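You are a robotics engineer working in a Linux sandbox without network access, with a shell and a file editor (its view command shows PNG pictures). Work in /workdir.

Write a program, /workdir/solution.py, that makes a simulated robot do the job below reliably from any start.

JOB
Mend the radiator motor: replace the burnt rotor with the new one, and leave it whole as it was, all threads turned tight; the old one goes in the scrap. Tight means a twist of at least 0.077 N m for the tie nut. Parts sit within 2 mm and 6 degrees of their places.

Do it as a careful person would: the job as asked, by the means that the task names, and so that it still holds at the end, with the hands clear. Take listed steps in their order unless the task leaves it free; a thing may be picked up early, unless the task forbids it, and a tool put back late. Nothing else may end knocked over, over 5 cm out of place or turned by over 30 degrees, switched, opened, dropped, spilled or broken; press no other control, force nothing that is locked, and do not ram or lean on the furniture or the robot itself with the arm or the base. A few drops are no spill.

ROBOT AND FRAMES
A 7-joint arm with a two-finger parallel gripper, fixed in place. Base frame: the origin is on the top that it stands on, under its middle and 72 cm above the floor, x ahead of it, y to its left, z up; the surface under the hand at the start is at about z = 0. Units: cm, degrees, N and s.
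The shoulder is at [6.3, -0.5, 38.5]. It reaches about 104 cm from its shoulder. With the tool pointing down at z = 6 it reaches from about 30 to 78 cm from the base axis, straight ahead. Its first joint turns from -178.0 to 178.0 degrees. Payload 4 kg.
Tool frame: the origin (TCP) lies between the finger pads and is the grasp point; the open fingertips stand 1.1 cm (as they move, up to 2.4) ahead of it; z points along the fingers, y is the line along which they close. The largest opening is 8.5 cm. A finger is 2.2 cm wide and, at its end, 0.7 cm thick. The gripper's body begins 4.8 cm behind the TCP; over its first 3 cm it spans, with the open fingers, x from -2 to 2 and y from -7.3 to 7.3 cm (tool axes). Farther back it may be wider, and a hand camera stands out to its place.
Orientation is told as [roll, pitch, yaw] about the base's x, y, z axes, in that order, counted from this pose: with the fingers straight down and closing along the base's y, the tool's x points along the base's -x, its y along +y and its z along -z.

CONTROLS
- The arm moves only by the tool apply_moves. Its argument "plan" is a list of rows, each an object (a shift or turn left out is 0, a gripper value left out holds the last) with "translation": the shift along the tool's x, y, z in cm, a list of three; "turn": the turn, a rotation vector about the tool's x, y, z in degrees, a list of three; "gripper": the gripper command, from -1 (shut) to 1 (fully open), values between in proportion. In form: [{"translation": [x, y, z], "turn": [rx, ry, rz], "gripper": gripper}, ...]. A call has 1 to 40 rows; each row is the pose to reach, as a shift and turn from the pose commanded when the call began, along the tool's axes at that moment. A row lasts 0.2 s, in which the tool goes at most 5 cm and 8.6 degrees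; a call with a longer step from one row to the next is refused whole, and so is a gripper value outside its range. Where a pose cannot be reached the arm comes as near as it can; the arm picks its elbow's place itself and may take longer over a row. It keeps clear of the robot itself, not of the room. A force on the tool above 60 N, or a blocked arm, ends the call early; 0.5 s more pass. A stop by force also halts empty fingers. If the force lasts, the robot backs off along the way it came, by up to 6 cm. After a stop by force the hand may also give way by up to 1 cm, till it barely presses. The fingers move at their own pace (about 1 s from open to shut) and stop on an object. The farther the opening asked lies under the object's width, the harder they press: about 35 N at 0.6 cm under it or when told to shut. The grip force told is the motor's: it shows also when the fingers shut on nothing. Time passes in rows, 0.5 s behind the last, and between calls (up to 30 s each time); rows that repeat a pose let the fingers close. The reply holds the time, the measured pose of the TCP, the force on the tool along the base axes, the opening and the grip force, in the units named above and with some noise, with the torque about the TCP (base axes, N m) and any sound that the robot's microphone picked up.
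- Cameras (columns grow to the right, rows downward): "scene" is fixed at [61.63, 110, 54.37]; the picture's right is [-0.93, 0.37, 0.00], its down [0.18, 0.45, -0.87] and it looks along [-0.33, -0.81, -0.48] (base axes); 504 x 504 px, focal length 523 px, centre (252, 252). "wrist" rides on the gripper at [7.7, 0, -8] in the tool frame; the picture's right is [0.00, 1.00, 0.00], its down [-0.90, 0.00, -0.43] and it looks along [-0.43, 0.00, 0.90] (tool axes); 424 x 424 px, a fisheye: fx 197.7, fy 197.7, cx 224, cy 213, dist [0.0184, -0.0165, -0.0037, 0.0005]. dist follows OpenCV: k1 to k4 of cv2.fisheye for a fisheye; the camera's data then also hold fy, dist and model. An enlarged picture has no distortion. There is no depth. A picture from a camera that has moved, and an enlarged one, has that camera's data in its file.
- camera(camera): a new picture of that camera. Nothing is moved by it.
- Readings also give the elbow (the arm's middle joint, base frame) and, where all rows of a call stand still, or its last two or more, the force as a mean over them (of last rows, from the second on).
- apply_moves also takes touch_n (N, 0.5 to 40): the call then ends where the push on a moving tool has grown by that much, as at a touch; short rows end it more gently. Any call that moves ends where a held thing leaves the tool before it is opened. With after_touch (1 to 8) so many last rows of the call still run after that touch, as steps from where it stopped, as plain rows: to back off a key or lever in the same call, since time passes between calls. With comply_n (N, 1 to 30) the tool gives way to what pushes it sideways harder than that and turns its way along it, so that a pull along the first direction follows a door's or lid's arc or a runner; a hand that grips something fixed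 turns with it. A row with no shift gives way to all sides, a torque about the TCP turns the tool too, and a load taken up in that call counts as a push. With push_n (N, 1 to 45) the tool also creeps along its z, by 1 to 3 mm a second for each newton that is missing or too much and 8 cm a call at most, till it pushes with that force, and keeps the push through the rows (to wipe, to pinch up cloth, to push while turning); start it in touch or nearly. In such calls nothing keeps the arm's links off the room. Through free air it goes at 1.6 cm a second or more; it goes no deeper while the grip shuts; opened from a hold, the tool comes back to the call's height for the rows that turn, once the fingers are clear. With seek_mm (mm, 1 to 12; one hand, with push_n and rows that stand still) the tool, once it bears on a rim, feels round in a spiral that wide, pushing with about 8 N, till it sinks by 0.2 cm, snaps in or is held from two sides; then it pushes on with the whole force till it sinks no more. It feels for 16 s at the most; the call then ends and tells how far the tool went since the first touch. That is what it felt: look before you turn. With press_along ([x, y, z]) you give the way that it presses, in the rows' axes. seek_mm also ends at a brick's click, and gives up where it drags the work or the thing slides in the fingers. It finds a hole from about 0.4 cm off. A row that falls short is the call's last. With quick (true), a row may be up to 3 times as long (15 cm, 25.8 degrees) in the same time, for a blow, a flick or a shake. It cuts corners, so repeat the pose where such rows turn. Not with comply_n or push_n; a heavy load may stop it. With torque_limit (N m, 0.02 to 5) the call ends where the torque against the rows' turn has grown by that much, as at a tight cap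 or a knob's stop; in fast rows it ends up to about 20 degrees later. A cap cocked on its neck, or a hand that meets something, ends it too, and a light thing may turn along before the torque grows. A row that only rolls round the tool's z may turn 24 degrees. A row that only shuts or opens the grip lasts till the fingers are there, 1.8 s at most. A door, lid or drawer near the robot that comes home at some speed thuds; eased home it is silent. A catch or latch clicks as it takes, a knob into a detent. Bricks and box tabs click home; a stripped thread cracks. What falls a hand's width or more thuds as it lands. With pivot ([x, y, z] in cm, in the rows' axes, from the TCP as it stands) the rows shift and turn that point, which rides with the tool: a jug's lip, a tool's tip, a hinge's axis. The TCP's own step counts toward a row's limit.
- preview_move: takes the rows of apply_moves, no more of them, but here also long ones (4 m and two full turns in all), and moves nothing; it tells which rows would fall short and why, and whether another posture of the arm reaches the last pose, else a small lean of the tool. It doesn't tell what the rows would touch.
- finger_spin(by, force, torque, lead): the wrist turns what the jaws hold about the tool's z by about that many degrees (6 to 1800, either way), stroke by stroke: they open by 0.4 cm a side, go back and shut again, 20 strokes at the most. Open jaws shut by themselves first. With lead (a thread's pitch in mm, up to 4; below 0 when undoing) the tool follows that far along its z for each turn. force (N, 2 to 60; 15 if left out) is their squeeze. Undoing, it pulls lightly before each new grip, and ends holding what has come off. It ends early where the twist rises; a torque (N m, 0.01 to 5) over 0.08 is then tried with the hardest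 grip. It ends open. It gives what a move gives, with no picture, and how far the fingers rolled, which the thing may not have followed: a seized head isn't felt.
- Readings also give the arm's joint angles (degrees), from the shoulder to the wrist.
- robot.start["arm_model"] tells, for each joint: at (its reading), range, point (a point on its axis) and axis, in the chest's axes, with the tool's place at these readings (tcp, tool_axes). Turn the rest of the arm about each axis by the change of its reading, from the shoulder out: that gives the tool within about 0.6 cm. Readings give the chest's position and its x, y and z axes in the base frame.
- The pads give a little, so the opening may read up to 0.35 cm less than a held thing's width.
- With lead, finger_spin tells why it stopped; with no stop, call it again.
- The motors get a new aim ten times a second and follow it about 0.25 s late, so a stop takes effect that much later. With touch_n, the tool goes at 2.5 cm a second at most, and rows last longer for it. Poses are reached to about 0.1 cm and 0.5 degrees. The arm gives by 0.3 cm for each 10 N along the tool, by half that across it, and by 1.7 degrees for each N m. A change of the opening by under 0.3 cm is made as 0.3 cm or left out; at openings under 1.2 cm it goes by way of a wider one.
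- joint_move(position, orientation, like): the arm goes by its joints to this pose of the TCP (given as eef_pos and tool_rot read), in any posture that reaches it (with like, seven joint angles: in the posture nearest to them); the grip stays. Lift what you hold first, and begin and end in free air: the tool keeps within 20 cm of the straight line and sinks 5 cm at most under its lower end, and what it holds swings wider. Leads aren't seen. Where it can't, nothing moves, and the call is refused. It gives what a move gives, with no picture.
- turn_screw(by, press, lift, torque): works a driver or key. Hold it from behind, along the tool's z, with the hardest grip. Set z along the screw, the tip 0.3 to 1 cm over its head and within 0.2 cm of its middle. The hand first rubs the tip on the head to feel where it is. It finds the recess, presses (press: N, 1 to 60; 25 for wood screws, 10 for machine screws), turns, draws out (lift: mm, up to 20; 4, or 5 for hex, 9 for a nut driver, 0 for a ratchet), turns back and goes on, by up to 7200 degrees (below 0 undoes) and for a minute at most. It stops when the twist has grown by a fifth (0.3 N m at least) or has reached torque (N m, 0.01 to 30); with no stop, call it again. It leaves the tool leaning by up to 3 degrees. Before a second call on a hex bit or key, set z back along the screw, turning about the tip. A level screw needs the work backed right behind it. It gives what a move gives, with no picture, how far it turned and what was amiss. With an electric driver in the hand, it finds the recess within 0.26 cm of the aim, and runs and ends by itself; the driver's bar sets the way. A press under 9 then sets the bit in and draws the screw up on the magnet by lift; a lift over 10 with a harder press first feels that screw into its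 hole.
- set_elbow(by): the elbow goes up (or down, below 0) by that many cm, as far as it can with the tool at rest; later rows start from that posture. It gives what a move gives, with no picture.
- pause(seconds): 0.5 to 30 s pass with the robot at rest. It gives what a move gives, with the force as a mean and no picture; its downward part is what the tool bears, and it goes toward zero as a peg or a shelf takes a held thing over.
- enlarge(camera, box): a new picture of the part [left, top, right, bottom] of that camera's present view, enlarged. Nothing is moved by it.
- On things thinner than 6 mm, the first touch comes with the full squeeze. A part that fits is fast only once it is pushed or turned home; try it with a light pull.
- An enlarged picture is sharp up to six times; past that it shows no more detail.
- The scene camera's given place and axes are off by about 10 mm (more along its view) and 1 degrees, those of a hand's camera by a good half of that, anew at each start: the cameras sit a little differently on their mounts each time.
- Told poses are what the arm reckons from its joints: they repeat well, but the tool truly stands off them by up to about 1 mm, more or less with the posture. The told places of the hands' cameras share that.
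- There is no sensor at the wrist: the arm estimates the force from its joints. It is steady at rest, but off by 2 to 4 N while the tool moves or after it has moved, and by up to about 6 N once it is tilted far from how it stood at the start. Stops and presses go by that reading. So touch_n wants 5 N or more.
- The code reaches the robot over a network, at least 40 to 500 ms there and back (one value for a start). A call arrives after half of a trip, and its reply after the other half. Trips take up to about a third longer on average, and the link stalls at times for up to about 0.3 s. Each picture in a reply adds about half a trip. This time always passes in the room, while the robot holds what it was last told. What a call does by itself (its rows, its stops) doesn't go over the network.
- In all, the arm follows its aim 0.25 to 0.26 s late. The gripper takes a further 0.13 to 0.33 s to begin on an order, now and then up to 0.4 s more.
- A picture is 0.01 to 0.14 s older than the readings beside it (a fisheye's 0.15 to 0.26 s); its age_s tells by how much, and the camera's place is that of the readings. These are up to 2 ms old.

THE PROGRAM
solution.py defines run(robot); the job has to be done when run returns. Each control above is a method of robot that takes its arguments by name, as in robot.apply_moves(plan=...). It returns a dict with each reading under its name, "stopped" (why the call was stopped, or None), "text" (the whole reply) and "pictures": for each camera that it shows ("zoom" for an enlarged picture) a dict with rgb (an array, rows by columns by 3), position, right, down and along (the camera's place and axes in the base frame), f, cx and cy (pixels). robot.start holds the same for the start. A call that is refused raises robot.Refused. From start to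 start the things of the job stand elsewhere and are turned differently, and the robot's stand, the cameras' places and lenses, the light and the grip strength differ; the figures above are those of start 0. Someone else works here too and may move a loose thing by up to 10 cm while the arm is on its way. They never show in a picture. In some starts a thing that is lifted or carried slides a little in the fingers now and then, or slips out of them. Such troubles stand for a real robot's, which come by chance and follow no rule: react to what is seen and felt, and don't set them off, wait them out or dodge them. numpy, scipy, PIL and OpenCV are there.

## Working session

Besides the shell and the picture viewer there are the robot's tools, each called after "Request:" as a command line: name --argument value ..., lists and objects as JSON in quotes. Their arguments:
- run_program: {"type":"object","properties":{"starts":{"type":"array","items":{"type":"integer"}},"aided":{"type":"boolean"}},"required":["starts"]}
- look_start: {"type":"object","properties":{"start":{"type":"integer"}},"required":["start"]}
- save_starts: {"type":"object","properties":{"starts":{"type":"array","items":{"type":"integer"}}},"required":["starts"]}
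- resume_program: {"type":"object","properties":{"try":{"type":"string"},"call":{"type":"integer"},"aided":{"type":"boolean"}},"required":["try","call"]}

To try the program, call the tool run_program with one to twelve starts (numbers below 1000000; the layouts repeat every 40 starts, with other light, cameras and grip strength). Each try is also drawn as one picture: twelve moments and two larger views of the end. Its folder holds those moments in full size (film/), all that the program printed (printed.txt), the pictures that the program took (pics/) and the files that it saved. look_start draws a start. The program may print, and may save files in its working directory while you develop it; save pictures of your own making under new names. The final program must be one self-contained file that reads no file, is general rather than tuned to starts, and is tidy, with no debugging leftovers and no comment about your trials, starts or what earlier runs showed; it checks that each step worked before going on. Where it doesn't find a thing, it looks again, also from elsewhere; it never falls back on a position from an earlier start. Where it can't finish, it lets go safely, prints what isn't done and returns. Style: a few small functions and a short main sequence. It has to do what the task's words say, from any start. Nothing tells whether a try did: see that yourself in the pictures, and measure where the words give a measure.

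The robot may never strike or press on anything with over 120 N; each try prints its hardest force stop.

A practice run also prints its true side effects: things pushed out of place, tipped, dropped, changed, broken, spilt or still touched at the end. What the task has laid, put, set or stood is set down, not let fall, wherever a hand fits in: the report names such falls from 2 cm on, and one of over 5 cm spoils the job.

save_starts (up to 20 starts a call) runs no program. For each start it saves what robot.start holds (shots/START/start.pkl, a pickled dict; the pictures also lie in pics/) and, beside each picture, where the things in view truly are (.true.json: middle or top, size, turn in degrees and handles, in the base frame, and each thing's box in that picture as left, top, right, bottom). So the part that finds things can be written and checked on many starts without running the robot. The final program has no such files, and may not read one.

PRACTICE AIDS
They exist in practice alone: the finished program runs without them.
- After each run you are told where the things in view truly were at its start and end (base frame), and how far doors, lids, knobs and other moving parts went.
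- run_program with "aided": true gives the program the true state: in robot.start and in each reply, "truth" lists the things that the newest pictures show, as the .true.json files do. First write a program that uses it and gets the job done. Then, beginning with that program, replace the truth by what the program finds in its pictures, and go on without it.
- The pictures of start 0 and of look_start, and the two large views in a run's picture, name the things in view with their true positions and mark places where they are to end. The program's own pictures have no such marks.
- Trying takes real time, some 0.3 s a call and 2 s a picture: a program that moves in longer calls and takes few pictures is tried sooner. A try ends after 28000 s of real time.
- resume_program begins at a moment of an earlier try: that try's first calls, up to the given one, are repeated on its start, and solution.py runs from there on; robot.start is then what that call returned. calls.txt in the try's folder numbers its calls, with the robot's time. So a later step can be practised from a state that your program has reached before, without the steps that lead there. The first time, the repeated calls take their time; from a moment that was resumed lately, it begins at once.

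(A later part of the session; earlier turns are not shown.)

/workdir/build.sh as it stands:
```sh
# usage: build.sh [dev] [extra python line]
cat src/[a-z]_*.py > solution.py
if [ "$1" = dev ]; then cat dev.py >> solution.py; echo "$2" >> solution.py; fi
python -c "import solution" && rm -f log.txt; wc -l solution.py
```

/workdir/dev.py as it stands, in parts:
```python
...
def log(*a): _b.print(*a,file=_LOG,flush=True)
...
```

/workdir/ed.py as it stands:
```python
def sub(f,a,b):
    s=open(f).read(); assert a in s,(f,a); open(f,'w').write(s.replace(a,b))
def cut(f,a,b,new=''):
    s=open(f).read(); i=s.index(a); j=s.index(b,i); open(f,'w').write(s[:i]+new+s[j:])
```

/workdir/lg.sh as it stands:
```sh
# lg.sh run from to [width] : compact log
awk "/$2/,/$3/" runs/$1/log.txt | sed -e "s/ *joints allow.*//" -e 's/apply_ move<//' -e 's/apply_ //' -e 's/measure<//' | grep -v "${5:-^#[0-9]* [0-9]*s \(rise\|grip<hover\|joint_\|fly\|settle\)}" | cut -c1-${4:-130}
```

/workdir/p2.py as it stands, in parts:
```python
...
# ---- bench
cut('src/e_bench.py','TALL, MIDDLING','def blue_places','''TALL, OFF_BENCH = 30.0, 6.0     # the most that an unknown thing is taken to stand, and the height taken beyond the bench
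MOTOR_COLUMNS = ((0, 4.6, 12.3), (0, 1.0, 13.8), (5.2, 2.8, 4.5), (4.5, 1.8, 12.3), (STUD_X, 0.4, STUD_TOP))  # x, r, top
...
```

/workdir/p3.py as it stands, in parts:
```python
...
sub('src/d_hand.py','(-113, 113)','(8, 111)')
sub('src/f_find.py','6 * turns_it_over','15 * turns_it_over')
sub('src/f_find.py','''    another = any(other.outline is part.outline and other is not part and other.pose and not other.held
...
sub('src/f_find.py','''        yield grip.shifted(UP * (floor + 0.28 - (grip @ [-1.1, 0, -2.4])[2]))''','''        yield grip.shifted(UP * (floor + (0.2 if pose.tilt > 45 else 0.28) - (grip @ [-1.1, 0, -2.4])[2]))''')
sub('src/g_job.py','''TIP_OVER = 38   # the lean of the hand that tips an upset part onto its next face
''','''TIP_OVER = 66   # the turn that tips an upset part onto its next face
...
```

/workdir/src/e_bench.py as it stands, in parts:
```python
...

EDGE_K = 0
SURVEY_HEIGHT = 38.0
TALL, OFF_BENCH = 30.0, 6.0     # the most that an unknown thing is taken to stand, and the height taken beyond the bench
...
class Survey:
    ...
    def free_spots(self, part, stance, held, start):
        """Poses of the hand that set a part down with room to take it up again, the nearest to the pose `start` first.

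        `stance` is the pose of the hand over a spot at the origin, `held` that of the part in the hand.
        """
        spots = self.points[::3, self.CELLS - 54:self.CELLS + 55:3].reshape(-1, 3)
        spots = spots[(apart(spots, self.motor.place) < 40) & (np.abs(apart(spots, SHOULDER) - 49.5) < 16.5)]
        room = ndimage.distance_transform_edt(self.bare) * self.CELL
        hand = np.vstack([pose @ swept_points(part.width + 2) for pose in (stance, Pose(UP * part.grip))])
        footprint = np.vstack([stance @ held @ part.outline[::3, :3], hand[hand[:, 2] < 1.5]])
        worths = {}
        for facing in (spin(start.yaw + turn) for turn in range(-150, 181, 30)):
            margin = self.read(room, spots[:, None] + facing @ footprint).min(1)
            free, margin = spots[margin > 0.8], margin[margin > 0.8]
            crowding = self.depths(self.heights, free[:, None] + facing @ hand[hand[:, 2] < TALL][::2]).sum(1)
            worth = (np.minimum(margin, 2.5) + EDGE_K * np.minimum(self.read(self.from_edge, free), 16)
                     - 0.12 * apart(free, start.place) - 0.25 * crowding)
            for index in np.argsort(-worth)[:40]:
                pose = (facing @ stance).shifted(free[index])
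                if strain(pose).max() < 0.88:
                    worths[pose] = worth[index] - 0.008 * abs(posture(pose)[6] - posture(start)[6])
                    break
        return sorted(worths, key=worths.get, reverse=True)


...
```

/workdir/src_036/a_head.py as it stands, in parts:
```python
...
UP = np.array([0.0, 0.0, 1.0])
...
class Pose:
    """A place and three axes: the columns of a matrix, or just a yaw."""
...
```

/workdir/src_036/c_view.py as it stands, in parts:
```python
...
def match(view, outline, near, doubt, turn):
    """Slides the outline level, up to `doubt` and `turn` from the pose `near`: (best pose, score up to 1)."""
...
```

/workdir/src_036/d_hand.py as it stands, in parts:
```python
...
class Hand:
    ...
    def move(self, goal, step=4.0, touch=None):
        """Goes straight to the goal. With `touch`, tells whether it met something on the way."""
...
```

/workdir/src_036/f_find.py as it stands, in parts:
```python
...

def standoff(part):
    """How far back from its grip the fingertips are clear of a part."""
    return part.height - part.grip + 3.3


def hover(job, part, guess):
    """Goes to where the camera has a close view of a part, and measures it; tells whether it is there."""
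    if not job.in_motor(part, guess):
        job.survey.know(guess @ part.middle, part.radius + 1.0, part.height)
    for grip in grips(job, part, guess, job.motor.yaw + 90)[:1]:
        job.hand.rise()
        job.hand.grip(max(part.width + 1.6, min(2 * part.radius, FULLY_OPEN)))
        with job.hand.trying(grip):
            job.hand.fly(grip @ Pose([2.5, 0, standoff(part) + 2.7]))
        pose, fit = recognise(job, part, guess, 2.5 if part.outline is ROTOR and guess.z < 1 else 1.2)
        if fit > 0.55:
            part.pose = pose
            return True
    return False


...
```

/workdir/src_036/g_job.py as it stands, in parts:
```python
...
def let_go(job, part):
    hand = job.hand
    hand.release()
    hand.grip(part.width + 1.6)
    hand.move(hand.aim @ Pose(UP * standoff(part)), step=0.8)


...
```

```bash
cd /workdir && python - <<'E'
from ed import *
e='src/e_bench.py'
sub(e,"EDGE_K = 0\n",""); sub(e,"EDGE_K *","0.17 *")
sub(e,'''"""Poses of the hand that set a part down with room to take it up again, the nearest to the pose `start` first.
''','''"""Poses of the hand that set a part down: best with room round it, away from the edge and near the pose `start`.
''')
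E
sed -n '/def free_spots/,/return sorted/p' src/e_bench.py; sh build.sh dev
```

```text
    def free_spots(self, part, stance, held, start):
        """Poses of the hand that set a part down: best with room round it, away from the edge and near the pose `start`.

        `stance` is the pose of the hand over a spot at the origin, `held` that of the part in the hand.
        """
        spots = self.points[::3, self.CELLS - 54:self.CELLS + 55:3].reshape(-1, 3)
        spots = spots[(apart(spots, self.motor.place) < 40) & (np.abs(apart(spots, SHOULDER) - 49.5) < 16.5)]
        room = ndimage.distance_transform_edt(self.bare) * self.CELL
        hand = np.vstack([pose @ swept_points(part.width + 2) for pose in (stance, Pose(UP * part.grip))])
        footprint = np.vstack([stance @ held @ part.outline[::3, :3], hand[hand[:, 2] < 1.5]])
        worths = {}
        for facing in (spin(start.yaw + turn) for turn in range(-150, 181, 30)):
            margin = self.read(room, spots[:, None] + facing @ footprint).min(1)
            free, margin = spots[margin > 0.8], margin[margin > 0.8]
            crowding = self.depths(self.heights, free[:, None] + facing @ hand[hand[:, 2] < TALL][::2]).sum(1)
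            worth = (np.minimum(margin, 2.5) + 0.17 * np.minimum(self.read(self.from_edge, free), 16)
                     - 0.12 * apart(free, start.place) - 0.25 * crowding)
            for index in np.argsort(-worth)[:40]:
                pose = (facing @ stance).shifted(free[index])
                if strain(pose).max() < 0.88:
                    worths[pose] = worth[index] - 0.008 * abs(posture(pose)[6] - posture(start)[6])
                    break
        return sorted(worths, key=worths.get, reverse=True)
1322 solution.py
```

Request:
run_program --starts '[40018,41004,42000,43003,44008,45011,46015,47019,48022,49025,50028,51039]'

```text
start 40018: the program ran to its end; ended at 1519 s after 467 calls; force stops 0; side effects: none; picture: runs/037_start40018/film.png
truly, at the start (base frame, cm): new rotor middle [24.3, 35.8, 5.5], turned 72.0 degrees; brush plate middle [23.0, 54.0, 10.1], turned 90.0 degrees; end cover middle [23.0, 54.0, 11.7], turned 90.0 degrees; tie nut middle [23.0, 48.3, 12.8], turned 90.0 degrees; tie nut middle [23.0, 59.7, 12.8], turned 90.0 degrees; scrap top [27.0, 78.0, 0.4], turned 90.0 degrees; old pulley middle [24.3, 35.8, 1.7], turned 72.0 degrees
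truly, at the end (base frame, cm): brush plate middle [23.0, 54.0, 10.1], turned 90.0 degrees; end cover middle [23.0, 54.1, 11.6], turned 90.0 degrees; tie nut middle [23.0, 48.3, 12.8], turned -116.0 degrees; tie nut middle [23.0, 59.7, 12.8], turned -61.0 degrees; burnt rotor middle [27.7, 79.3, 4.0], turned 136.0 degrees; scrap top [27.0, 78.0, 0.4], turned 90.0 degrees; old pulley middle [24.3, 35.8, 1.7], turned 72.0 degrees; leaflet middle [-2.0, 48.9, 13.3], turned 72.0 degrees; scrap tray middle [27.0, 78.0, 2.0], turned 90.0 degrees; old pulley middle [6.0, 81.0, 1.7], turned 90.0 degrees
[1519s #467] The motor is mended.

start 41004: the program ran to its end; ended at 1525 s after 473 calls; force stops 0; side effects: none; picture: runs/037_start41004/film.png
truly, at the start (base frame, cm): new rotor middle [38.0, 32.5, 5.5], turned -54.0 degrees; brush plate middle [29.7, 39.6, 10.1], turned 45.0 degrees; end cover middle [29.7, 39.6, 11.7], turned 45.0 degrees; tie nut middle [25.7, 35.6, 12.8], turned 45.0 degrees; tie nut middle [33.7, 43.6, 12.8], turned 45.0 degrees; scrap top [49.5, 53.7, 0.4], turned 45.0 degrees; leaflet middle [5.6, 52.6, 13.3], turned 42.0 degrees; old pulley middle [15.6, 24.0, 1.7], turned 45.0 degrees
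truly, at the end (base frame, cm): brush plate middle [29.7, 39.6, 10.1], turned 45.0 degrees; end cover middle [29.7, 39.6, 11.6], turned 45.0 degrees; tie nut middle [25.7, 35.6, 12.8], turned -107.0 degrees; tie nut middle [33.7, 43.6, 12.8], turned 18.0 degrees; burnt rotor middle [49.2, 54.6, 4.0], turned 29.0 degrees; scrap top [49.5, 53.7, 0.4], turned 45.0 degrees; scrap tray middle [49.5, 53.7, 2.0], turned 45.0 degrees; old pulley middle [15.6, 24.0, 1.7], turned 45.0 degrees; leaflet middle [5.6, 52.6, 13.3], turned 42.0 degrees; old pulley middle [36.8, 70.7, 1.7], turned 45.0 degrees
[1525s #473] The motor is mended.

start 42000: the program ran to its end; ended at 1518 s after 478 calls; force stops 0; side effects: none; picture: runs/037_start42000/film.png
truly, at the start (base frame, cm): new rotor middle [29.2, 14.9, 5.5], turned 69.0 degrees; brush plate middle [28.0, 39.0, 10.1], turned 90.0 degrees; end cover middle [28.0, 39.0, 11.7], turned 90.0 degrees; tie nut middle [28.0, 33.3, 12.8], turned 90.0 degrees; tie nut middle [28.0, 44.7, 12.8], turned 90.0 degrees; scrap top [32.0, 63.0, 0.4], turned 90.0 degrees; old pulley middle [29.2, 14.9, 1.7], turned 69.0 degrees
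truly, at the end (base frame, cm): brush plate middle [28.0, 39.0, 10.1], turned 90.0 degrees; end cover middle [28.0, 39.0, 11.6], turned 90.0 degrees; tie nut middle [28.0, 33.3, 12.8], turned 66.0 degrees; tie nut middle [28.0, 44.7, 12.8], turned 178.0 degrees; burnt rotor middle [33.1, 62.3, 4.0], turned 89.0 degrees; scrap top [32.0, 63.0, 0.4], turned 90.0 degrees; leaflet middle [6.7, 37.3, 13.3], turned 99.0 degrees; old pulley middle [29.2, 14.9, 1.7], turned 69.0 degrees; scrap tray middle [32.0, 63.0, 2.0], turned 90.0 degrees; old pulley middle [11.0, 66.0, 1.7], turned 90.0 degrees
[1518s #478] The motor is mended.

start 43003: the program ran to its end; ended at 1442 s after 467 calls; force stops 0; side effects: none; picture: runs/037_start43003/film.png
truly, at the start (base frame, cm): new rotor middle [72.7, 22.2, 5.5], turned -173.0 degrees; brush plate middle [51.0, 23.0, 10.1], turned 180.0 degrees; end cover middle [51.0, 23.0, 11.7], turned 180.0 degrees; tie nut middle [56.7, 23.0, 12.8], turned 180.0 degrees; tie nut middle [45.3, 23.0, 12.8], turned 180.0 degrees; scrap top [27.0, 27.0, 0.4], turned 180.0 degrees; scrap tray middle [27.0, 27.0, 2.0], turned 180.0 degrees
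truly, at the end (base frame, cm): brush plate middle [51.1, 23.0, 10.1], turned 180.0 degrees; end cover middle [51.0, 23.0, 11.6], turned 180.0 degrees; tie nut middle [56.7, 23.0, 12.8], turned 36.0 degrees; tie nut middle [45.3, 23.0, 12.8], turned 27.0 degrees; burnt rotor middle [27.5, 26.0, 4.0], turned -179.0 degrees; scrap top [27.0, 27.0, 0.4], turned 180.0 degrees; old pulley middle [72.7, 22.2, 1.7], turned -173.0 degrees; leaflet middle [56.4, -4.3, 13.3], turned 171.0 degrees; scrap tray middle [27.0, 27.0, 2.0], turned 180.0 degrees; old pulley middle [24.0, 6.0, 1.7], turned 180.0 degrees
[1442s #467] The motor is mended.

start 44008: the program ran to its end; ended at 1459 s after 471 calls; force stops 0; side effects: none; picture: runs/037_start44008/film.png
truly, at the start (base frame, cm): new rotor middle [41.8, -3.9, 5.5], turned 81.0 degrees; brush plate middle [50.9, 18.4, 10.1], turned 45.0 degrees; end cover middle [50.9, 18.4, 11.7], turned 45.0 degrees; tie nut middle [46.9, 14.4, 12.8], turned 45.0 degrees; tie nut middle [54.9, 22.4, 12.8], turned 45.0 degrees; scrap top [70.7, 32.5, 0.4], turned 45.0 degrees; leaflet middle [29.3, 31.3, 13.3], turned 60.0 degrees; old pulley middle [41.8, -3.9, 1.7], turned 81.0 degrees
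truly, at the end (base frame, cm): brush plate middle [50.9, 18.5, 10.1], turned 45.0 degrees; end cover middle [50.9, 18.4, 11.6], turned 45.0 degrees; tie nut middle [46.9, 14.4, 12.8], turned 18.0 degrees; tie nut middle [54.9, 22.4, 12.8], turned -167.0 degrees; burnt rotor middle [70.6, 32.4, 4.0], turned 60.0 degrees; scrap top [70.7, 32.5, 0.4], turned 45.0 degrees; leaflet middle [29.3, 31.3, 13.3], turned 60.0 degrees; old pulley middle [41.8, -3.9, 1.7], turned 81.0 degrees; scrap tray middle [70.7, 32.5, 2.0], turned 45.0 degrees; old pulley middle [58.0, 49.5, 1.7], turned 45.0 degrees
[1459s #471] The motor is mended.

start 45011: the program ran to its end; ended at 1586 s after 465 calls; force stops 0; side effects: none; picture: runs/037_start45011/film.png
truly, at the start (base frame, cm): new rotor middle [70.9, -26.4, 5.5], turned 149.0 degrees; brush plate middle [52.3, -19.8, 10.1], turned 135.0 degrees; end cover middle [52.3, -19.8, 11.7], turned 135.0 degrees; tie nut middle [56.4, -23.8, 12.8], turned 135.0 degrees; tie nut middle [48.3, -15.8, 12.8], turned 135.0 degrees; scrap top [38.2, 0.0, 0.4], turned 135.0 degrees; leaflet middle [36.7, -47.5, 13.3], turned 148.0 degrees
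truly, at the end (base frame, cm): brush plate middle [52.4, -19.8, 10.1], turned 135.0 degrees; end cover middle [52.4, -19.8, 11.6], turned 135.0 degrees; tie nut middle [56.4, -23.8, 12.8], turned 106.0 degrees; tie nut middle [48.3, -15.8, 12.8], turned 43.0 degrees; burnt rotor middle [38.1, -1.3, 4.0], turned 136.0 degrees; scrap top [38.2, 0.0, 0.4], turned 135.0 degrees; old pulley middle [70.9, -26.4, 1.7], turned 149.0 degrees; leaflet middle [36.7, -47.5, 13.3], turned 148.0 degrees; scrap tray middle [38.2, 0.0, 2.0], turned 135.0 degrees; old pulley middle [21.2, -12.7, 1.7], turned 135.0 degrees
[1586s #465] The motor is mended.

start 46015: the program ran to its end; ended at 1614 s after 468 calls; force stops 0; side effects: none; picture: runs/037_start46015/film.png
truly, at the start (base frame, cm): new rotor middle [33.3, 25.4, 5.5], turned 121.0 degrees; brush plate middle [33.0, 44.0, 10.1], turned 90.0 degrees; end cover middle [33.0, 44.0, 11.7], turned 90.0 degrees; tie nut middle [33.0, 38.3, 12.8], turned 90.0 degrees; tie nut middle [33.0, 49.7, 12.8], turned 90.0 degrees; scrap top [37.0, 68.0, 0.4], turned 90.0 degrees; old pulley middle [33.3, 25.4, 1.7], turned 121.0 degrees
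truly, at the end (base frame, cm): brush plate middle [33.0, 44.0, 10.1], turned 90.0 degrees; end cover middle [33.1, 44.0, 11.6], turned 90.0 degrees; tie nut middle [33.0, 38.3, 12.8], turned -115.0 degrees; tie nut middle [33.0, 49.7, 12.8], turned -3.0 degrees; burnt rotor middle [38.6, 68.0, 4.0], turned 104.0 degrees; scrap top [37.0, 68.0, 0.4], turned 90.0 degrees; old pulley middle [33.3, 25.4, 1.7], turned 121.0 degrees; leaflet middle [6.9, 39.7, 13.3], turned 110.0 degrees; scrap tray middle [37.0, 68.0, 2.0], turned 90.0 degrees; old pulley middle [16.0, 71.0, 1.7], turned 90.0 degrees
[1614s #468] The motor is mended.

start 47019: the program ran to its end; ended at 1631 s after 503 calls; force stops 0; side effects: none; picture: runs/037_start47019/film.png
truly, at the start (base frame, cm): new rotor middle [32.9, 18.3, 5.5], turned 59.0 degrees; brush plate middle [43.8, 32.5, 10.1], turned 45.0 degrees; end cover middle [43.8, 32.5, 11.7], turned 45.0 degrees; tie nut middle [39.8, 28.5, 12.8], turned 45.0 degrees; tie nut middle [47.9, 36.6, 12.8], turned 45.0 degrees; scrap top [63.6, 46.7, 0.4], turned 45.0 degrees; leaflet middle [20.4, 47.5, 13.3], turned 36.0 degrees; old pulley middle [32.9, 18.3, 1.7], turned 59.0 degrees; old pulley middle [50.9, 63.6, 1.7], turned 45.0 degrees
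truly, at the end (base frame, cm): brush plate middle [43.8, 32.5, 10.1], turned 45.0 degrees; end cover middle [43.8, 32.6, 11.6], turned 45.0 degrees; tie nut middle [39.8, 28.5, 12.8], turned 18.0 degrees; tie nut middle [47.9, 36.6, 12.8], turned 17.0 degrees; burnt rotor middle [64.5, 45.6, 4.0], turned 74.0 degrees; scrap top [63.6, 46.7, 0.4], turned 45.0 degrees; old pulley middle [32.9, 18.3, 1.7], turned 59.0 degrees; leaflet middle [20.4, 47.5, 13.3], turned 36.0 degrees; scrap tray middle [63.6, 46.7, 2.0], turned 45.0 degrees; old pulley middle [50.9, 63.6, 1.7], turned 45.0 degrees
[888s #282] fit: the hand met something on its way
[1631s #503] The motor is mended.

start 48022: the program ran to its end; ended at 1517 s after 459 calls; force stops 0; side effects: none; picture: runs/037_start48022/film.png
truly, at the start (base frame, cm): new rotor middle [73.3, 22.8, 5.5], turned -169.0 degrees; brush plate middle [51.0, 23.0, 10.1], turned 180.0 degrees; end cover middle [51.0, 23.0, 11.7], turned 180.0 degrees; tie nut middle [56.7, 23.0, 12.8], turned 180.0 degrees; tie nut middle [45.3, 23.0, 12.8], turned 180.0 degrees; scrap top [27.0, 27.0, 0.4], turned 180.0 degrees; scrap tray middle [27.0, 27.0, 2.0], turned 180.0 degrees
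truly, at the end (base frame, cm): brush plate middle [51.0, 23.0, 10.1], turned 180.0 degrees; end cover middle [51.0, 23.0, 11.6], turned 180.0 degrees; tie nut middle [56.7, 23.0, 12.8], turned -26.0 degrees; tie nut middle [45.3, 23.0, 12.8], turned 28.0 degrees; burnt rotor middle [26.8, 25.8, 4.0], turned 179.0 degrees; scrap top [27.0, 27.0, 0.4], turned 180.0 degrees; old pulley middle [73.3, 22.8, 1.7], turned -169.0 degrees; leaflet middle [61.1, -2.0, 13.3], turned -175.0 degrees; scrap tray middle [27.0, 27.0, 2.0], turned 180.0 degrees; old pulley middle [24.0, 6.0, 1.7], turned 180.0 degrees
[1517s #459] The motor is mended.

start 49025: the program ran to its end; ended at 1704 s after 525 calls; force stops 0; side effects: none; picture: runs/037_start49025/film.png
truly, at the start (base frame, cm): new rotor middle [69.3, -31.6, 5.5], turned 116.0 degrees; brush plate middle [52.3, -19.8, 10.1], turned 135.0 degrees; end cover middle [52.3, -19.8, 11.7], turned 135.0 degrees; tie nut middle [56.4, -23.8, 12.8], turned 135.0 degrees; tie nut middle [48.3, -15.8, 12.8], turned 135.0 degrees; scrap top [38.2, 0.0, 0.4], turned 135.0 degrees; leaflet middle [41.5, -43.6, 13.3], turned 148.0 degrees
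truly, at the end (base frame, cm): brush plate middle [52.3, -19.8, 10.1], turned 135.0 degrees; end cover middle [52.4, -19.8, 11.6], turned 135.0 degrees; tie nut middle [56.4, -23.8, 12.8], turned -129.0 degrees; tie nut middle [48.3, -15.8, 12.8], turned -16.0 degrees; burnt rotor middle [37.2, -0.4, 4.0], turned 134.0 degrees; scrap top [38.2, 0.0, 0.4], turned 135.0 degrees; old pulley middle [69.3, -31.6, 1.7], turned 116.0 degrees; leaflet middle [41.5, -43.6, 13.3], turned 148.0 degrees; scrap tray middle [38.2, 0.0, 2.0], turned 135.0 degrees; old pulley middle [21.2, -12.7, 1.7], turned 135.0 degrees
[1704s #525] The motor is mended.

start 50028: the program ran to its end; ended at 1489 s after 452 calls; force stops 0; side effects: none; picture: runs/037_start50028/film.png
truly, at the start (base frame, cm): new rotor middle [35.7, 31.2, 5.5], turned 130.0 degrees; brush plate middle [28.0, 54.0, 10.1], turned 90.0 degrees; end cover middle [28.0, 54.0, 11.7], turned 90.0 degrees; tie nut middle [28.0, 48.3, 12.8], turned 90.0 degrees; tie nut middle [28.0, 59.7, 12.8], turned 90.0 degrees; scrap top [32.0, 78.0, 0.4], turned 90.0 degrees; old pulley middle [35.7, 31.2, 1.7], turned 130.0 degrees
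truly, at the end (base frame, cm): brush plate middle [28.0, 54.0, 10.1], turned 90.0 degrees; end cover middle [28.1, 54.0, 11.6], turned 90.0 degrees; tie nut middle [28.0, 48.3, 12.8], turned -58.0 degrees; tie nut middle [28.0, 59.7, 12.8], turned -4.0 degrees; burnt rotor middle [32.9, 78.2, 4.0], turned 134.0 degrees; scrap top [32.0, 78.0, 0.4], turned 90.0 degrees; old pulley middle [35.7, 31.2, 1.7], turned 130.0 degrees; leaflet middle [-2.1, 43.1, 13.3], turned 98.0 degrees; scrap tray middle [32.0, 78.0, 2.0], turned 90.0 degrees; old pulley middle [11.0, 81.0, 1.7], turned 90.0 degrees
[1489s #452] The motor is mended.

start 51039: the program ran to its end; ended at 1644 s after 500 calls; force stops 0; side effects: none; picture: runs/037_start51039/film.png
truly, at the start (base frame, cm): new rotor middle [16.8, 30.3, 5.5], turned 25.0 degrees; brush plate middle [36.8, 39.6, 10.1], turned 45.0 degrees; end cover middle [36.8, 39.6, 11.7], turned 45.0 degrees; tie nut middle [32.7, 35.6, 12.8], turned 45.0 degrees; tie nut middle [40.8, 43.6, 12.8], turned 45.0 degrees; scrap top [56.6, 53.7, 0.4], turned 45.0 degrees
truly, at the end (base frame, cm): brush plate middle [36.8, 39.6, 10.1], turned 45.0 degrees; end cover middle [36.8, 39.6, 11.6], turned 45.0 degrees; tie nut middle [32.7, 35.6, 12.8], turned -107.0 degrees; tie nut middle [40.8, 43.6, 12.8], turned 121.0 degrees; burnt rotor middle [56.0, 54.5, 4.0], turned 14.0 degrees; scrap top [56.8, 53.8, 0.4], turned 45.0 degrees; scrap tray middle [56.8, 53.8, 2.0], turned 45.0 degrees; old pulley middle [16.8, 30.3, 1.7], turned 25.0 degrees; old pulley middle [43.8, 70.7, 1.7], turned 45.0 degrees; leaflet middle [5.1, 53.0, 13.3], turned 31.0 degrees
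[939s #308] fit: the hand met something on its way
[1334s #429] screw_on: the hand met something on its way
[1367s #440] screw_on: the hand met something on its way
[1644s #500] The motor is mended.
```

```bash
cd /workdir; for d in 037_start47019 037_start51039; do echo "== $d"; grep -B5 -A0 "PRINT.*met something" runs/$d/log.txt | sed 's/apply_ move<//' | cut -c1-135; done; cat > spots.sh <<'E'
for d in "$@"; do awk -v d=${d#runs/} 'BEGIN{printf "%-16s",d} /===== park/{f=1} f&&/let_go<set_aside/{match($0,/m\[[^]]*\] y[-0-9.]*/); s=substr($0,RSTART+2,RLENGTH-2); split(s,a," "); printf " (%4.0f,%4.0f y%4.0f)",a[1],a[2],substr(a[4],2); f=0} END{print ""}' $d/log.txt; done
E
sh spots.sh runs/037_*; grep -c "set_aside" runs/037_*/log.txt | tr '\n' ' ' | sed 's/runs.037_start//g; s/.log.txt//g'; grep -h LEANT runs/037*/log.txt
```

```text
== 037_start47019
   RECOG brush plate fit 0.92 m[15.23 9.62 -0.01] y-0.1 t0.3 brush plate
#279 881s apply_ grip<straddle<take_hold m[15.28 12.16 7.54] y89.8 t0.4 F[-0 0 0] w7.0 q[1 -97] 
#280 884s approach<straddle m[15.18 9.64 4.89] y89.8 t0.4 F[-1 1 2] w7.0 q[1 -95] 
#281 886s approach<straddle m[15.52 9.65 3.16] y89.8 t0.5 F[0 1 7] w7.08 q[1 -95] 
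#282 888s pause move<approach<straddle m[15.51 9.65 3.17] y89.8 t0.5 F[-0 1 7] w7.08 q[1 -95] 
PRINT fit: the hand met something on its way
== 037_start51039
#304 929s joint_ swing<fly<hover m[-13.64 -4.66 19.91] y-120.2 t0.2 F[-0 -0 1] w3.4 q[2 -128] 
#305 935s approach<fly m[-13.68 -4.67 6.99] y-120.2 t0.2 F[2 -0 -0] w3.4 q[2 -129] 
   RECOG spacer fit 0.86 m[-12.39 -2.49 -0.07] y-90.2 t0.0 white spacer
#307 937s apply_ grip<straddle<take_hold m[-13.67 -4.67 6.99] y-120.2 t0.2 F[2 -0 -0] w3.4 q[2 -129] 
#308 939s approach<straddle m[-13.03 -3.58 5.80] y-120.3 t0.6 F[0 -3 3] w3.37 q[2 -128] stopped in row 8: TOUCH
PRINT fit: the hand met something on its way
--
#425 1324s joint_ swing<fly<hover m[-14.89 2.69 19.91] y-160.6 t0.2 F[1 0 -0] w2.84 q[0 -163] 
#426 1330s approach<fly m[-14.92 2.70 6.93] y-160.6 t0.2 F[1 0 -0] w2.84 q[0 -163] 
   RECOG second tie nut fit 0.83 m[-12.53 3.53 0.02] y-71.1 t0.0 tie nut
#428 1332s apply_ grip<straddle<take_hold m[-14.92 2.69 6.96] y-160.6 t0.2 F[1 0 -0] w2.84 q[0 -163] 
#429 1334s approach<straddle m[-14.19 2.98 6.39] y-160.9 t1.0 F[1 2 2] w2.84 q[1 -163] stopped in row 7: TOUCH
PRINT screw_on: the hand met something on its way
--
#436 1357s joint_ swing<fly<hover m[-13.75 5.76 19.84] y118.7 t0.1 F[2 1 -3] w2.84 q[1 119] 
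#437 1363s approach<fly m[-13.72 5.71 7.00] y118.6 t0.1 F[0 0 -1] w2.84 q[1 119] 
   RECOG second tie nut fit 0.88 m[-12.55 3.52 -0.00] y-71.1 t0.0 tie nut
#439 1365s apply_ grip<straddle<take_hold m[-13.74 5.71 7.03] y118.6 t0.1 F[-0 0 -1] w2.84 q[1 119] 
#440 1367s approach<straddle m[-13.42 4.92 6.40] y118.7 t0.4 F[-0 -0 2] w2.84 q[1 118] stopped in row 6: TOUCH
PRINT screw_on: the hand met something on its way
037_start40018   (   5, -12 y-161) (  -4, -12 y 179) ( -15,  11 y  90) (   1, -12 y  30) ( -14, -12 y  90)
037_start41004   (   4, -11 y 140) ( -11,  11 y  28) (  15, -10 y 120) (  -4, -11 y -60) ( -15, -10 y  60)
037_start42000   (  13,   7 y 179) (  16,   8 y-171) ( -15, -11 y  90) (  13,   2 y-180) (   2, -12 y  60)
037_start43003   (  14,   8 y  88) ( -11, -10 y  68) ( -15,  11 y  90) (  -4,  12 y  60) (  -0, -13 y  90)
037_start44008   (  12, -11 y-151) (  -3, -12 y-141) (  14,  12 y  90) (   3,  12 y 120) ( -16,   2 y  30)
037_start45011   (  15,   7 y 118) ( -15,   4 y  30) (   7,  14 y  60) ( -14,   8 y  60) (  -5,  14 y  60)
037_start46015   (  13,   5 y -71) (  -3, -12 y 169) (  12,  13 y  90) (   3,  12 y  30) ( -13, -12 y  60)
037_start47019   (   6, -12 y-140) (  -9, -12 y-150) ( -15,  11 y  90) (  -4,  12 y  60) (  15,  10 y  90)
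037_start48022   (   6, -11 y  89) ( -12,  -8 y  39) (  14,  11 y  60) (   4,  12 y 120) ( -14,  10 y  90)
037_start49025   (  13,  -4 y 179) ( -15,   7 y 120) (  14,  12 y  90) (   3,  12 y 120) (  -0, -13 y  90)
037_start50028   ( -15,   1 y -81) ( -17,   7 y-151) ( -11,  13 y  90) (   3, -11 y  90) (   2,  14 y 120)
037_start51039   (  15,   4 y  69) ( -12,   4 y  19) (   7, -13 y 120) ( -12,  -2 y  -0) ( -11, -13 y  90)
40018:26 41004:25 42000:27 43003:23 44008:23 45011:23 46015:24 47019:23 48022:24 49025:26 50028:22 51039:24 
```

```bash
cd /workdir && awk '/PRINT.*met something/{f=1} f&&/RECOG/{print; n++} n>3{exit}' runs/037_start47019/log.txt | cut -c1-110; grep -n "RECOG" runs/037_start49025/log.txt | awk '$0!~/fit 0\.[7-9]/' | cut -c1-110 | head; python - <<'E'
from ed import *
f='src/f_find.py'; g='src/g_job.py'
cut(f,"def standoff(part):","def hover(",'''def standoff(part, gap=3.6):
    """How far back from its grip the fingertips are this far above a part."""
    return part.height - part.grip + 2.4 + gap


''')
sub(f,"Pose([2.5, 0, standoff(part) + 2.7])","Pose([2.5, 0, standoff(part)])")
sub(g,"hand.move(hand.aim @ Pose(UP * standoff(part)), step=0.8)","hand.move(hand.aim @ Pose(UP * standoff(part, 0.9)), step=0.8)")
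E
grep -n standoff src/*.py
```

```text
   RECOG brush plate fit 0.10 m[15.06 8.29 -0.15] y25.4 t3.0 brush plate
   RECOG brush plate fit 0.91 m[18.53 9.52 -0.00] y-0.0 t0.4 brush plate
   RECOG brush plate fit 0.91 m[18.58 9.53 -0.02] y-0.1 t0.3 brush plate
   RECOG brush plate fit 0.86 m[-0.03 0.03 9.24] y-0.1 t0.4 brush plate
140:   RECOG second tie nut fit -0.14 m[-16.21 7.48 0.60] y30.2 t90.0 tie nut
146:   RECOG second tie nut fit 0.52 m[22.29 19.34 0.54] y-34.3 t90.0 tie nut
147:   RECOG second tie nut fit 0.54 m[23.20 18.88 0.59] y-33.7 t90.0 tie nut
148:   RECOG second tie nut fit -0.15 m[12.81 -3.76 -0.11] y29.4 t0.0 tie nut
149:   RECOG second tie nut fit 0.29 m[-18.41 24.66 -0.90] y13.8 t0.0 tie nut
150:   RECOG second tie nut fit 0.25 m[-12.98 23.40 0.66] y-35.0 t90.0 tie nut
151:   RECOG second tie nut fit 0.27 m[-18.57 24.71 -0.90] y22.8 t0.0 tie nut
152:   RECOG second tie nut fit 0.26 m[-18.58 24.71 -0.90] y22.7 t0.0 tie nut
153:   RECOG second tie nut fit 0.49 m[-1.97 26.95 -0.30] y4.5 t90.0 tie nut
src/f_find.py:186:def standoff(part, gap=3.6):
src/f_find.py:199:            job.hand.fly(grip @ Pose([2.5, 0, standoff(part)]))
src/g_job.py:12:        above = grip @ Pose(UP * standoff(part))
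src/g_job.py:56:    hand.move(hand.aim @ Pose(UP * standoff(part, 0.9)), step=0.8)
```

```bash
cd /workdir && sh build.sh dev
```

```text
1322 solution.py
```

Request:
run_program --starts '[52002,53005,54006,55009,56010,57012,58016,59021,60027,61029,62039,63036]'

```text
start 52002: the program ran to its end; ended at 1567 s after 508 calls; force stops 0; side effects: none; picture: runs/038_start52002/film.png
truly, at the start (base frame, cm): new rotor middle [70.9, -34.4, 5.5], turned 138.0 degrees; brush plate middle [52.3, -19.8, 10.1], turned 135.0 degrees; end cover middle [52.3, -19.8, 11.7], turned 135.0 degrees; tie nut middle [56.4, -23.8, 12.8], turned 135.0 degrees; tie nut middle [48.3, -15.8, 12.8], turned 135.0 degrees; scrap top [38.2, 0.0, 0.4], turned 135.0 degrees; leaflet middle [36.6, -49.3, 13.3], turned 123.0 degrees; old pulley middle [21.2, -12.7, 1.7], turned 135.0 degrees
truly, at the end (base frame, cm): brush plate middle [52.3, -19.8, 10.1], turned 135.0 degrees; end cover middle [52.3, -19.8, 11.6], turned 135.0 degrees; tie nut middle [56.4, -23.8, 12.8], turned 165.0 degrees; tie nut middle [48.3, -15.8, 12.8], turned 45.0 degrees; burnt rotor middle [39.6, 0.2, 4.2], turned 145.0 degrees; scrap top [38.2, 0.0, 0.4], turned 135.0 degrees; old pulley middle [70.9, -34.4, 1.7], turned 138.0 degrees; leaflet middle [36.6, -49.3, 13.3], turned 123.0 degrees; scrap tray middle [38.2, 0.0, 2.0], turned 135.0 degrees; old pulley middle [21.2, -12.7, 1.7], turned 135.0 degrees
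[1567s #508] The motor is mended.

start 53005: the program ran to its end; ended at 1867 s after 585 calls; force stops 0; side effects: none; picture: runs/038_start53005/film.png
truly, at the start (base frame, cm): new rotor middle [36.4, 13.8, 5.5], turned 79.0 degrees; brush plate middle [50.9, 25.5, 10.1], turned 45.0 degrees; end cover middle [50.9, 25.5, 11.7], turned 45.0 degrees; tie nut middle [46.9, 21.4, 12.8], turned 45.0 degrees; tie nut middle [54.9, 29.5, 12.8], turned 45.0 degrees; scrap top [70.7, 39.6, 0.4], turned 45.0 degrees
truly, at the end (base frame, cm): brush plate middle [51.0, 25.5, 10.1], turned 45.0 degrees; end cover middle [51.0, 25.5, 11.6], turned 45.0 degrees; tie nut middle [46.9, 21.4, 12.8], turned -102.0 degrees; tie nut middle [54.9, 29.5, 12.8], turned -48.0 degrees; burnt rotor middle [71.7, 39.9, 4.0], turned 76.0 degrees; scrap top [70.7, 39.6, 0.4], turned 45.0 degrees; old pulley middle [36.4, 13.8, 1.7], turned 79.0 degrees; leaflet middle [20.6, 43.9, 13.3], turned 41.0 degrees; scrap tray middle [70.7, 39.6, 2.0], turned 45.0 degrees; old pulley middle [58.0, 56.6, 1.7], turned 45.0 degrees
[976s #313] fit: the brush plate has left the fingers
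[1468s #469] screw_on: the second tie nut has left the fingers
[1867s #585] The motor is mended.

start 54006: the program ran to its end; ended at 1721 s after 563 calls; force stops 0; side effects: none; picture: runs/038_start54006/film.png
truly, at the start (base frame, cm): new rotor middle [36.7, -9.4, 5.5], turned -20.0 degrees; brush plate middle [54.0, -18.0, 10.1], turned 0.0 degrees; end cover middle [54.0, -18.0, 11.7], turned 0.0 degrees; tie nut middle [48.3, -18.0, 12.8], turned 0.0 degrees; tie nut middle [59.7, -18.0, 12.8], turned 0.0 degrees; scrap top [78.0, -22.0, 0.4], turned 0.0 degrees; old pulley middle [36.7, -9.4, 1.7], turned -20.0 degrees
truly, at the end (base frame, cm): brush plate middle [54.1, -18.0, 10.1], turned 0.0 degrees; end cover middle [54.0, -18.0, 11.6], turned 0.0 degrees; tie nut middle [48.3, -18.0, 12.8], turned 33.0 degrees; tie nut middle [59.7, -18.0, 12.8], turned -91.0 degrees; burnt rotor middle [78.9, -22.6, 4.0], turned 31.0 degrees; scrap top [78.0, -22.0, 0.4], turned 0.0 degrees; old pulley middle [36.7, -9.4, 1.7], turned -20.0 degrees; leaflet middle [42.0, 9.8, 13.3], turned -3.0 degrees; scrap tray middle [78.0, -22.0, 2.0], turned 0.0 degrees; old pulley middle [81.0, -1.0, 1.7], turned 0.0 degrees
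[1062s #407] screw_on: the fingers did not close on the first tie nut
[1089s #419] screw_on: the hand met something on its way
[1720s #563] The motor is mended.

start 55009: the program ran to its end; ended at 1602 s after 464 calls; force stops 0; side effects: none; picture: runs/038_start55009/film.png
truly, at the start (base frame, cm): new rotor middle [32.1, 19.2, 5.5], turned 64.0 degrees; brush plate middle [43.8, 32.5, 10.1], turned 45.0 degrees; end cover middle [43.8, 32.5, 11.7], turned 45.0 degrees; tie nut middle [39.8, 28.5, 12.8], turned 45.0 degrees; tie nut middle [47.9, 36.6, 12.8], turned 45.0 degrees; scrap top [63.6, 46.7, 0.4], turned 45.0 degrees; old pulley middle [32.1, 19.2, 1.7], turned 64.0 degrees
truly, at the end (base frame, cm): brush plate middle [43.8, 32.6, 10.1], turned 45.0 degrees; end cover middle [43.9, 32.6, 11.6], turned 45.0 degrees; tie nut middle [39.8, 28.5, 12.8], turned 80.0 degrees; tie nut middle [47.9, 36.6, 12.8], turned -49.0 degrees; burnt rotor middle [64.6, 46.6, 4.0], turned 76.0 degrees; scrap top [63.6, 46.7, 0.4], turned 45.0 degrees; old pulley middle [32.1, 19.2, 1.7], turned 64.0 degrees; leaflet middle [18.6, 42.9, 13.3], turned 30.0 degrees; scrap tray middle [63.6, 46.7, 2.0], turned 45.0 degrees; old pulley middle [50.9, 63.6, 1.7], turned 45.0 degrees
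[1602s #464] The motor is mended.

start 56010: the program ran to its end; ended at 1537 s after 479 calls; force stops 0; side effects: none; picture: runs/038_start56010/film.png
truly, at the start (base frame, cm): new rotor middle [34.0, 9.6, 5.5], turned 54.0 degrees; brush plate middle [58.0, 18.4, 10.1], turned 45.0 degrees; end cover middle [58.0, 18.4, 11.7], turned 45.0 degrees; tie nut middle [54.0, 14.4, 12.8], turned 45.0 degrees; tie nut middle [62.0, 22.4, 12.8], turned 45.0 degrees; scrap top [77.8, 32.5, 0.4], turned 45.0 degrees; old pulley middle [34.0, 9.6, 1.7], turned 54.0 degrees
truly, at the end (base frame, cm): brush plate middle [58.0, 18.4, 10.1], turned 45.0 degrees; end cover middle [58.1, 18.4, 11.6], turned 45.0 degrees; tie nut middle [54.0, 14.4, 12.8], turned -98.0 degrees; tie nut middle [62.0, 22.4, 12.8], turned -104.0 degrees; burnt rotor middle [78.3, 31.7, 4.0], turned 73.0 degrees; scrap top [77.8, 32.5, 0.4], turned 45.0 degrees; old pulley middle [34.0, 9.6, 1.7], turned 54.0 degrees; scrap tray middle [77.8, 32.5, 2.0], turned 45.0 degrees; leaflet middle [38.6, 49.6, 13.3], turned 43.0 degrees; old pulley middle [65.1, 49.5, 1.7], turned 45.0 degrees
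[947s #344] fit: the end cover has left the fingers
[1537s #479] The motor is mended.

start 57012: the program ran to its end; ended at 1651 s after 460 calls; force stops 0; side effects: none; picture: runs/038_start57012/film.png
truly, at the start (base frame, cm): new rotor middle [74.1, 21.2, 5.5], turned -155.0 degrees; brush plate middle [51.0, 23.0, 10.1], turned -180.0 degrees; end cover middle [51.0, 23.0, 11.7], turned -180.0 degrees; tie nut middle [56.7, 23.0, 12.8], turned -180.0 degrees; tie nut middle [45.3, 23.0, 12.8], turned -180.0 degrees; scrap top [27.0, 27.0, 0.4], turned 180.0 degrees; scrap tray middle [27.0, 27.0, 2.0], turned 180.0 degrees
truly, at the end (base frame, cm): brush plate middle [51.0, 23.0, 10.1], turned -180.0 degrees; end cover middle [50.9, 23.0, 11.6], turned -180.0 degrees; tie nut middle [56.7, 23.0, 12.8], turned 35.0 degrees; tie nut middle [45.3, 23.0, 12.8], turned 30.0 degrees; burnt rotor middle [26.8, 25.8, 4.0], turned 179.0 degrees; scrap top [27.0, 27.0, 0.4], turned 180.0 degrees; old pulley middle [74.1, 21.2, 1.7], turned -155.0 degrees; leaflet middle [58.5, -4.0, 13.3], turned 170.0 degrees; scrap tray middle [27.0, 27.0, 2.0], turned 180.0 degrees; old pulley middle [24.0, 6.0, 1.7], turned 180.0 degrees
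[1650s #460] The motor is mended.

start 58016: the program ran to its end; ended at 1469 s after 464 calls; force stops 0; side effects: none; picture: runs/038_start58016/film.png
truly, at the start (base frame, cm): new rotor middle [74.4, 16.9, 5.5], turned -150.0 degrees; brush plate middle [51.0, 23.0, 10.1], turned -180.0 degrees; end cover middle [51.0, 23.0, 11.7], turned -180.0 degrees; tie nut middle [56.7, 23.0, 12.8], turned -180.0 degrees; tie nut middle [45.3, 23.0, 12.8], turned -180.0 degrees; scrap top [27.0, 27.0, 0.4], turned 180.0 degrees; leaflet middle [59.4, -12.2, 13.3], turned -177.0 degrees; old pulley middle [24.0, 6.0, 1.7], turned 180.0 degrees
truly, at the end (base frame, cm): brush plate middle [51.0, 23.0, 10.1], turned -180.0 degrees; end cover middle [51.0, 23.0, 11.6], turned -180.0 degrees; tie nut middle [56.7, 23.0, 12.8], turned -29.0 degrees; tie nut middle [45.3, 23.0, 12.8], turned 89.0 degrees; burnt rotor middle [26.6, 26.0, 4.0], turned 180.0 degrees; scrap top [27.0, 27.0, 0.4], turned 180.0 degrees; old pulley middle [74.4, 16.9, 1.7], turned -150.0 degrees; leaflet middle [59.4, -12.2, 13.3], turned -177.0 degrees; scrap tray middle [27.0, 27.0, 2.0], turned 180.0 degrees; old pulley middle [24.0, 6.0, 1.7], turned 180.0 degrees
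[1469s #464] The motor is mended.

start 59021: the program ran to its end; ended at 1526 s after 523 calls; force stops 0; side effects: none; picture: runs/038_start59021/film.png
truly, at the start (base frame, cm): new rotor middle [21.0, 23.1, 5.5], turned 107.0 degrees; brush plate middle [28.0, 44.0, 10.1], turned 90.0 degrees; end cover middle [28.0, 44.0, 11.7], turned 90.0 degrees; tie nut middle [28.0, 38.3, 12.8], turned 90.0 degrees; tie nut middle [28.0, 49.7, 12.8], turned 90.0 degrees; scrap top [32.0, 68.0, 0.4], turned 90.0 degrees; leaflet middle [-0.4, 43.7, 13.3], turned 83.0 degrees; old pulley middle [11.0, 71.0, 1.7], turned 90.0 degrees; old pulley middle [21.0, 23.1, 1.7], turned 107.0 degrees
truly, at the end (base frame, cm): brush plate middle [28.0, 44.0, 10.1], turned 90.0 degrees; end cover middle [28.0, 44.0, 11.6], turned 90.0 degrees; tie nut middle [28.0, 38.3, 12.8], turned -110.0 degrees; tie nut middle [28.0, 49.7, 12.8], turned -117.0 degrees; burnt rotor middle [32.9, 67.6, 4.0], turned 104.0 degrees; scrap top [32.0, 68.0, 0.4], turned 90.0 degrees; old pulley middle [21.0, 23.1, 1.7], turned 107.0 degrees; leaflet middle [-0.4, 43.7, 13.3], turned 83.0 degrees; scrap tray middle [32.0, 68.0, 2.0], turned 90.0 degrees; old pulley middle [11.0, 71.0, 1.7], turned 90.0 degrees
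[580s #153] park: the end cover has left the fingers
[1526s #523] The motor is mended.

start 60027: the program ran to its end; ended at 1585 s after 473 calls; force stops 0; side effects: none; picture: runs/038_start60027/film.png
truly, at the start (base frame, cm): new rotor middle [35.4, 19.4, 5.5], turned 108.0 degrees; brush plate middle [33.0, 39.0, 10.1], turned 90.0 degrees; end cover middle [33.0, 39.0, 11.7], turned 90.0 degrees; tie nut middle [33.0, 33.3, 12.8], turned 90.0 degrees; tie nut middle [33.0, 44.7, 12.8], turned 90.0 degrees; scrap top [37.0, 63.0, 0.4], turned 90.0 degrees; old pulley middle [35.4, 19.4, 1.7], turned 108.0 degrees; leaflet middle [8.9, 36.3, 13.3], turned 92.0 degrees; scrap tray middle [37.0, 63.0, 2.0], turned 90.0 degrees
truly, at the end (base frame, cm): brush plate middle [33.0, 39.0, 10.1], turned 90.0 degrees; end cover middle [33.0, 39.0, 11.6], turned 90.0 degrees; tie nut middle [33.0, 33.3, 12.8], turned -54.0 degrees; tie nut middle [33.0, 44.7, 12.8], turned -121.0 degrees; burnt rotor middle [36.0, 62.5, 4.0], turned 88.0 degrees; scrap top [37.0, 63.0, 0.4], turned 90.0 degrees; old pulley middle [35.4, 19.4, 1.7], turned 108.0 degrees; leaflet middle [8.9, 36.3, 13.3], turned 92.0 degrees; scrap tray middle [37.0, 63.0, 2.0], turned 90.0 degrees; old pulley middle [16.0, 66.0, 1.7], turned 90.0 degrees
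[1585s #473] The motor is mended.

start 61029: the program ran to its end; ended at 1588 s after 462 calls; force stops 0; side effects: none; picture: runs/038_start61029/film.png
truly, at the start (base frame, cm): new rotor middle [36.3, 5.3, 5.5], turned 53.0 degrees; brush plate middle [58.0, 18.4, 10.1], turned 45.0 degrees; end cover middle [58.0, 18.4, 11.7], turned 45.0 degrees; tie nut middle [54.0, 14.4, 12.8], turned 45.0 degrees; tie nut middle [62.0, 22.4, 12.8], turned 45.0 degrees; scrap top [77.8, 32.5, 0.4], turned 45.0 degrees; leaflet middle [31.0, 39.8, 13.3], turned 54.0 degrees; old pulley middle [36.3, 5.3, 1.7], turned 53.0 degrees; old pulley middle [65.1, 49.5, 1.7], turned 45.0 degrees
truly, at the end (base frame, cm): brush plate middle [58.0, 18.4, 10.1], turned 45.0 degrees; end cover middle [58.0, 18.3, 11.6], turned 45.0 degrees; tie nut middle [54.0, 14.4, 12.8], turned -42.0 degrees; tie nut middle [62.0, 22.4, 12.8], turned -105.0 degrees; burnt rotor middle [78.7, 32.4, 4.0], turned 75.0 degrees; scrap top [77.8, 32.5, 0.4], turned 45.0 degrees; old pulley middle [36.3, 5.3, 1.7], turned 53.0 degrees; leaflet middle [31.0, 39.8, 13.3], turned 54.0 degrees; scrap tray middle [77.8, 32.5, 2.0], turned 45.0 degrees; old pulley middle [65.1, 49.5, 1.7], turned 45.0 degrees
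[1588s #462] The motor is mended.

start 62039: the program ran to its end; ended at 1500 s after 464 calls; force stops 0; side effects: none; picture: runs/038_start62039/film.png
truly, at the start (base frame, cm): new rotor middle [16.8, 30.3, 5.5], turned 25.0 degrees; brush plate middle [36.8, 39.6, 10.1], turned 45.0 degrees; end cover middle [36.8, 39.6, 11.7], turned 45.0 degrees; tie nut middle [32.7, 35.6, 12.8], turned 45.0 degrees; tie nut middle [40.8, 43.6, 12.8], turned 45.0 degrees; scrap top [56.6, 53.7, 0.4], turned 45.0 degrees; leaflet middle [5.1, 53.0, 13.3], turned 31.0 degrees; old pulley middle [16.8, 30.3, 1.7], turned 25.0 degrees
truly, at the end (base frame, cm): brush plate middle [36.8, 39.6, 10.1], turned 45.0 degrees; end cover middle [36.8, 39.7, 11.6], turned 45.0 degrees; tie nut middle [32.7, 35.6, 12.8], turned -108.0 degrees; tie nut middle [40.8, 43.6, 12.8], turned -44.0 degrees; burnt rotor middle [57.0, 54.9, 4.0], turned -1.0 degrees; scrap top [56.6, 53.7, 0.4], turned 45.0 degrees; scrap tray middle [56.6, 53.7, 2.0], turned 45.0 degrees; old pulley middle [16.8, 30.3, 1.7], turned 25.0 degrees; old pulley middle [43.8, 70.7, 1.7], turned 45.0 degrees; leaflet middle [5.1, 53.0, 13.3], turned 31.0 degrees
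[1500s #464] The motor is mended.

start 63036: the program ran to its end; ended at 1462 s after 464 calls; force stops 0; side effects: none; picture: runs/038_start63036/film.png
truly, at the start (base frame, cm): new rotor middle [39.2, -9.9, 5.5], turned -19.0 degrees; brush plate middle [54.0, -18.0, 10.1], turned 0.0 degrees; end cover middle [54.0, -18.0, 11.7], turned 0.0 degrees; tie nut middle [48.3, -18.0, 12.8], turned 0.0 degrees; tie nut middle [59.7, -18.0, 12.8], turned 0.0 degrees; scrap top [78.0, -22.0, 0.4], turned 0.0 degrees
truly, at the end (base frame, cm): brush plate middle [54.0, -18.0, 10.1], turned 0.0 degrees; end cover middle [54.1, -18.0, 11.6], turned 0.0 degrees; tie nut middle [48.3, -18.0, 12.8], turned -24.0 degrees; tie nut middle [59.7, -18.0, 12.8], turned 87.0 degrees; burnt rotor middle [78.0, -22.8, 4.0], turned 29.0 degrees; scrap top [78.0, -22.0, 0.4], turned 0.0 degrees; old pulley middle [39.2, -9.9, 1.7], turned -19.0 degrees; leaflet middle [44.2, 14.9, 13.3], turned 14.0 degrees; scrap tray middle [78.0, -22.0, 2.0], turned 0.0 degrees; old pulley middle [81.0, -1.0, 1.7], turned 0.0 degrees
[1462s #464] The motor is mended.
```

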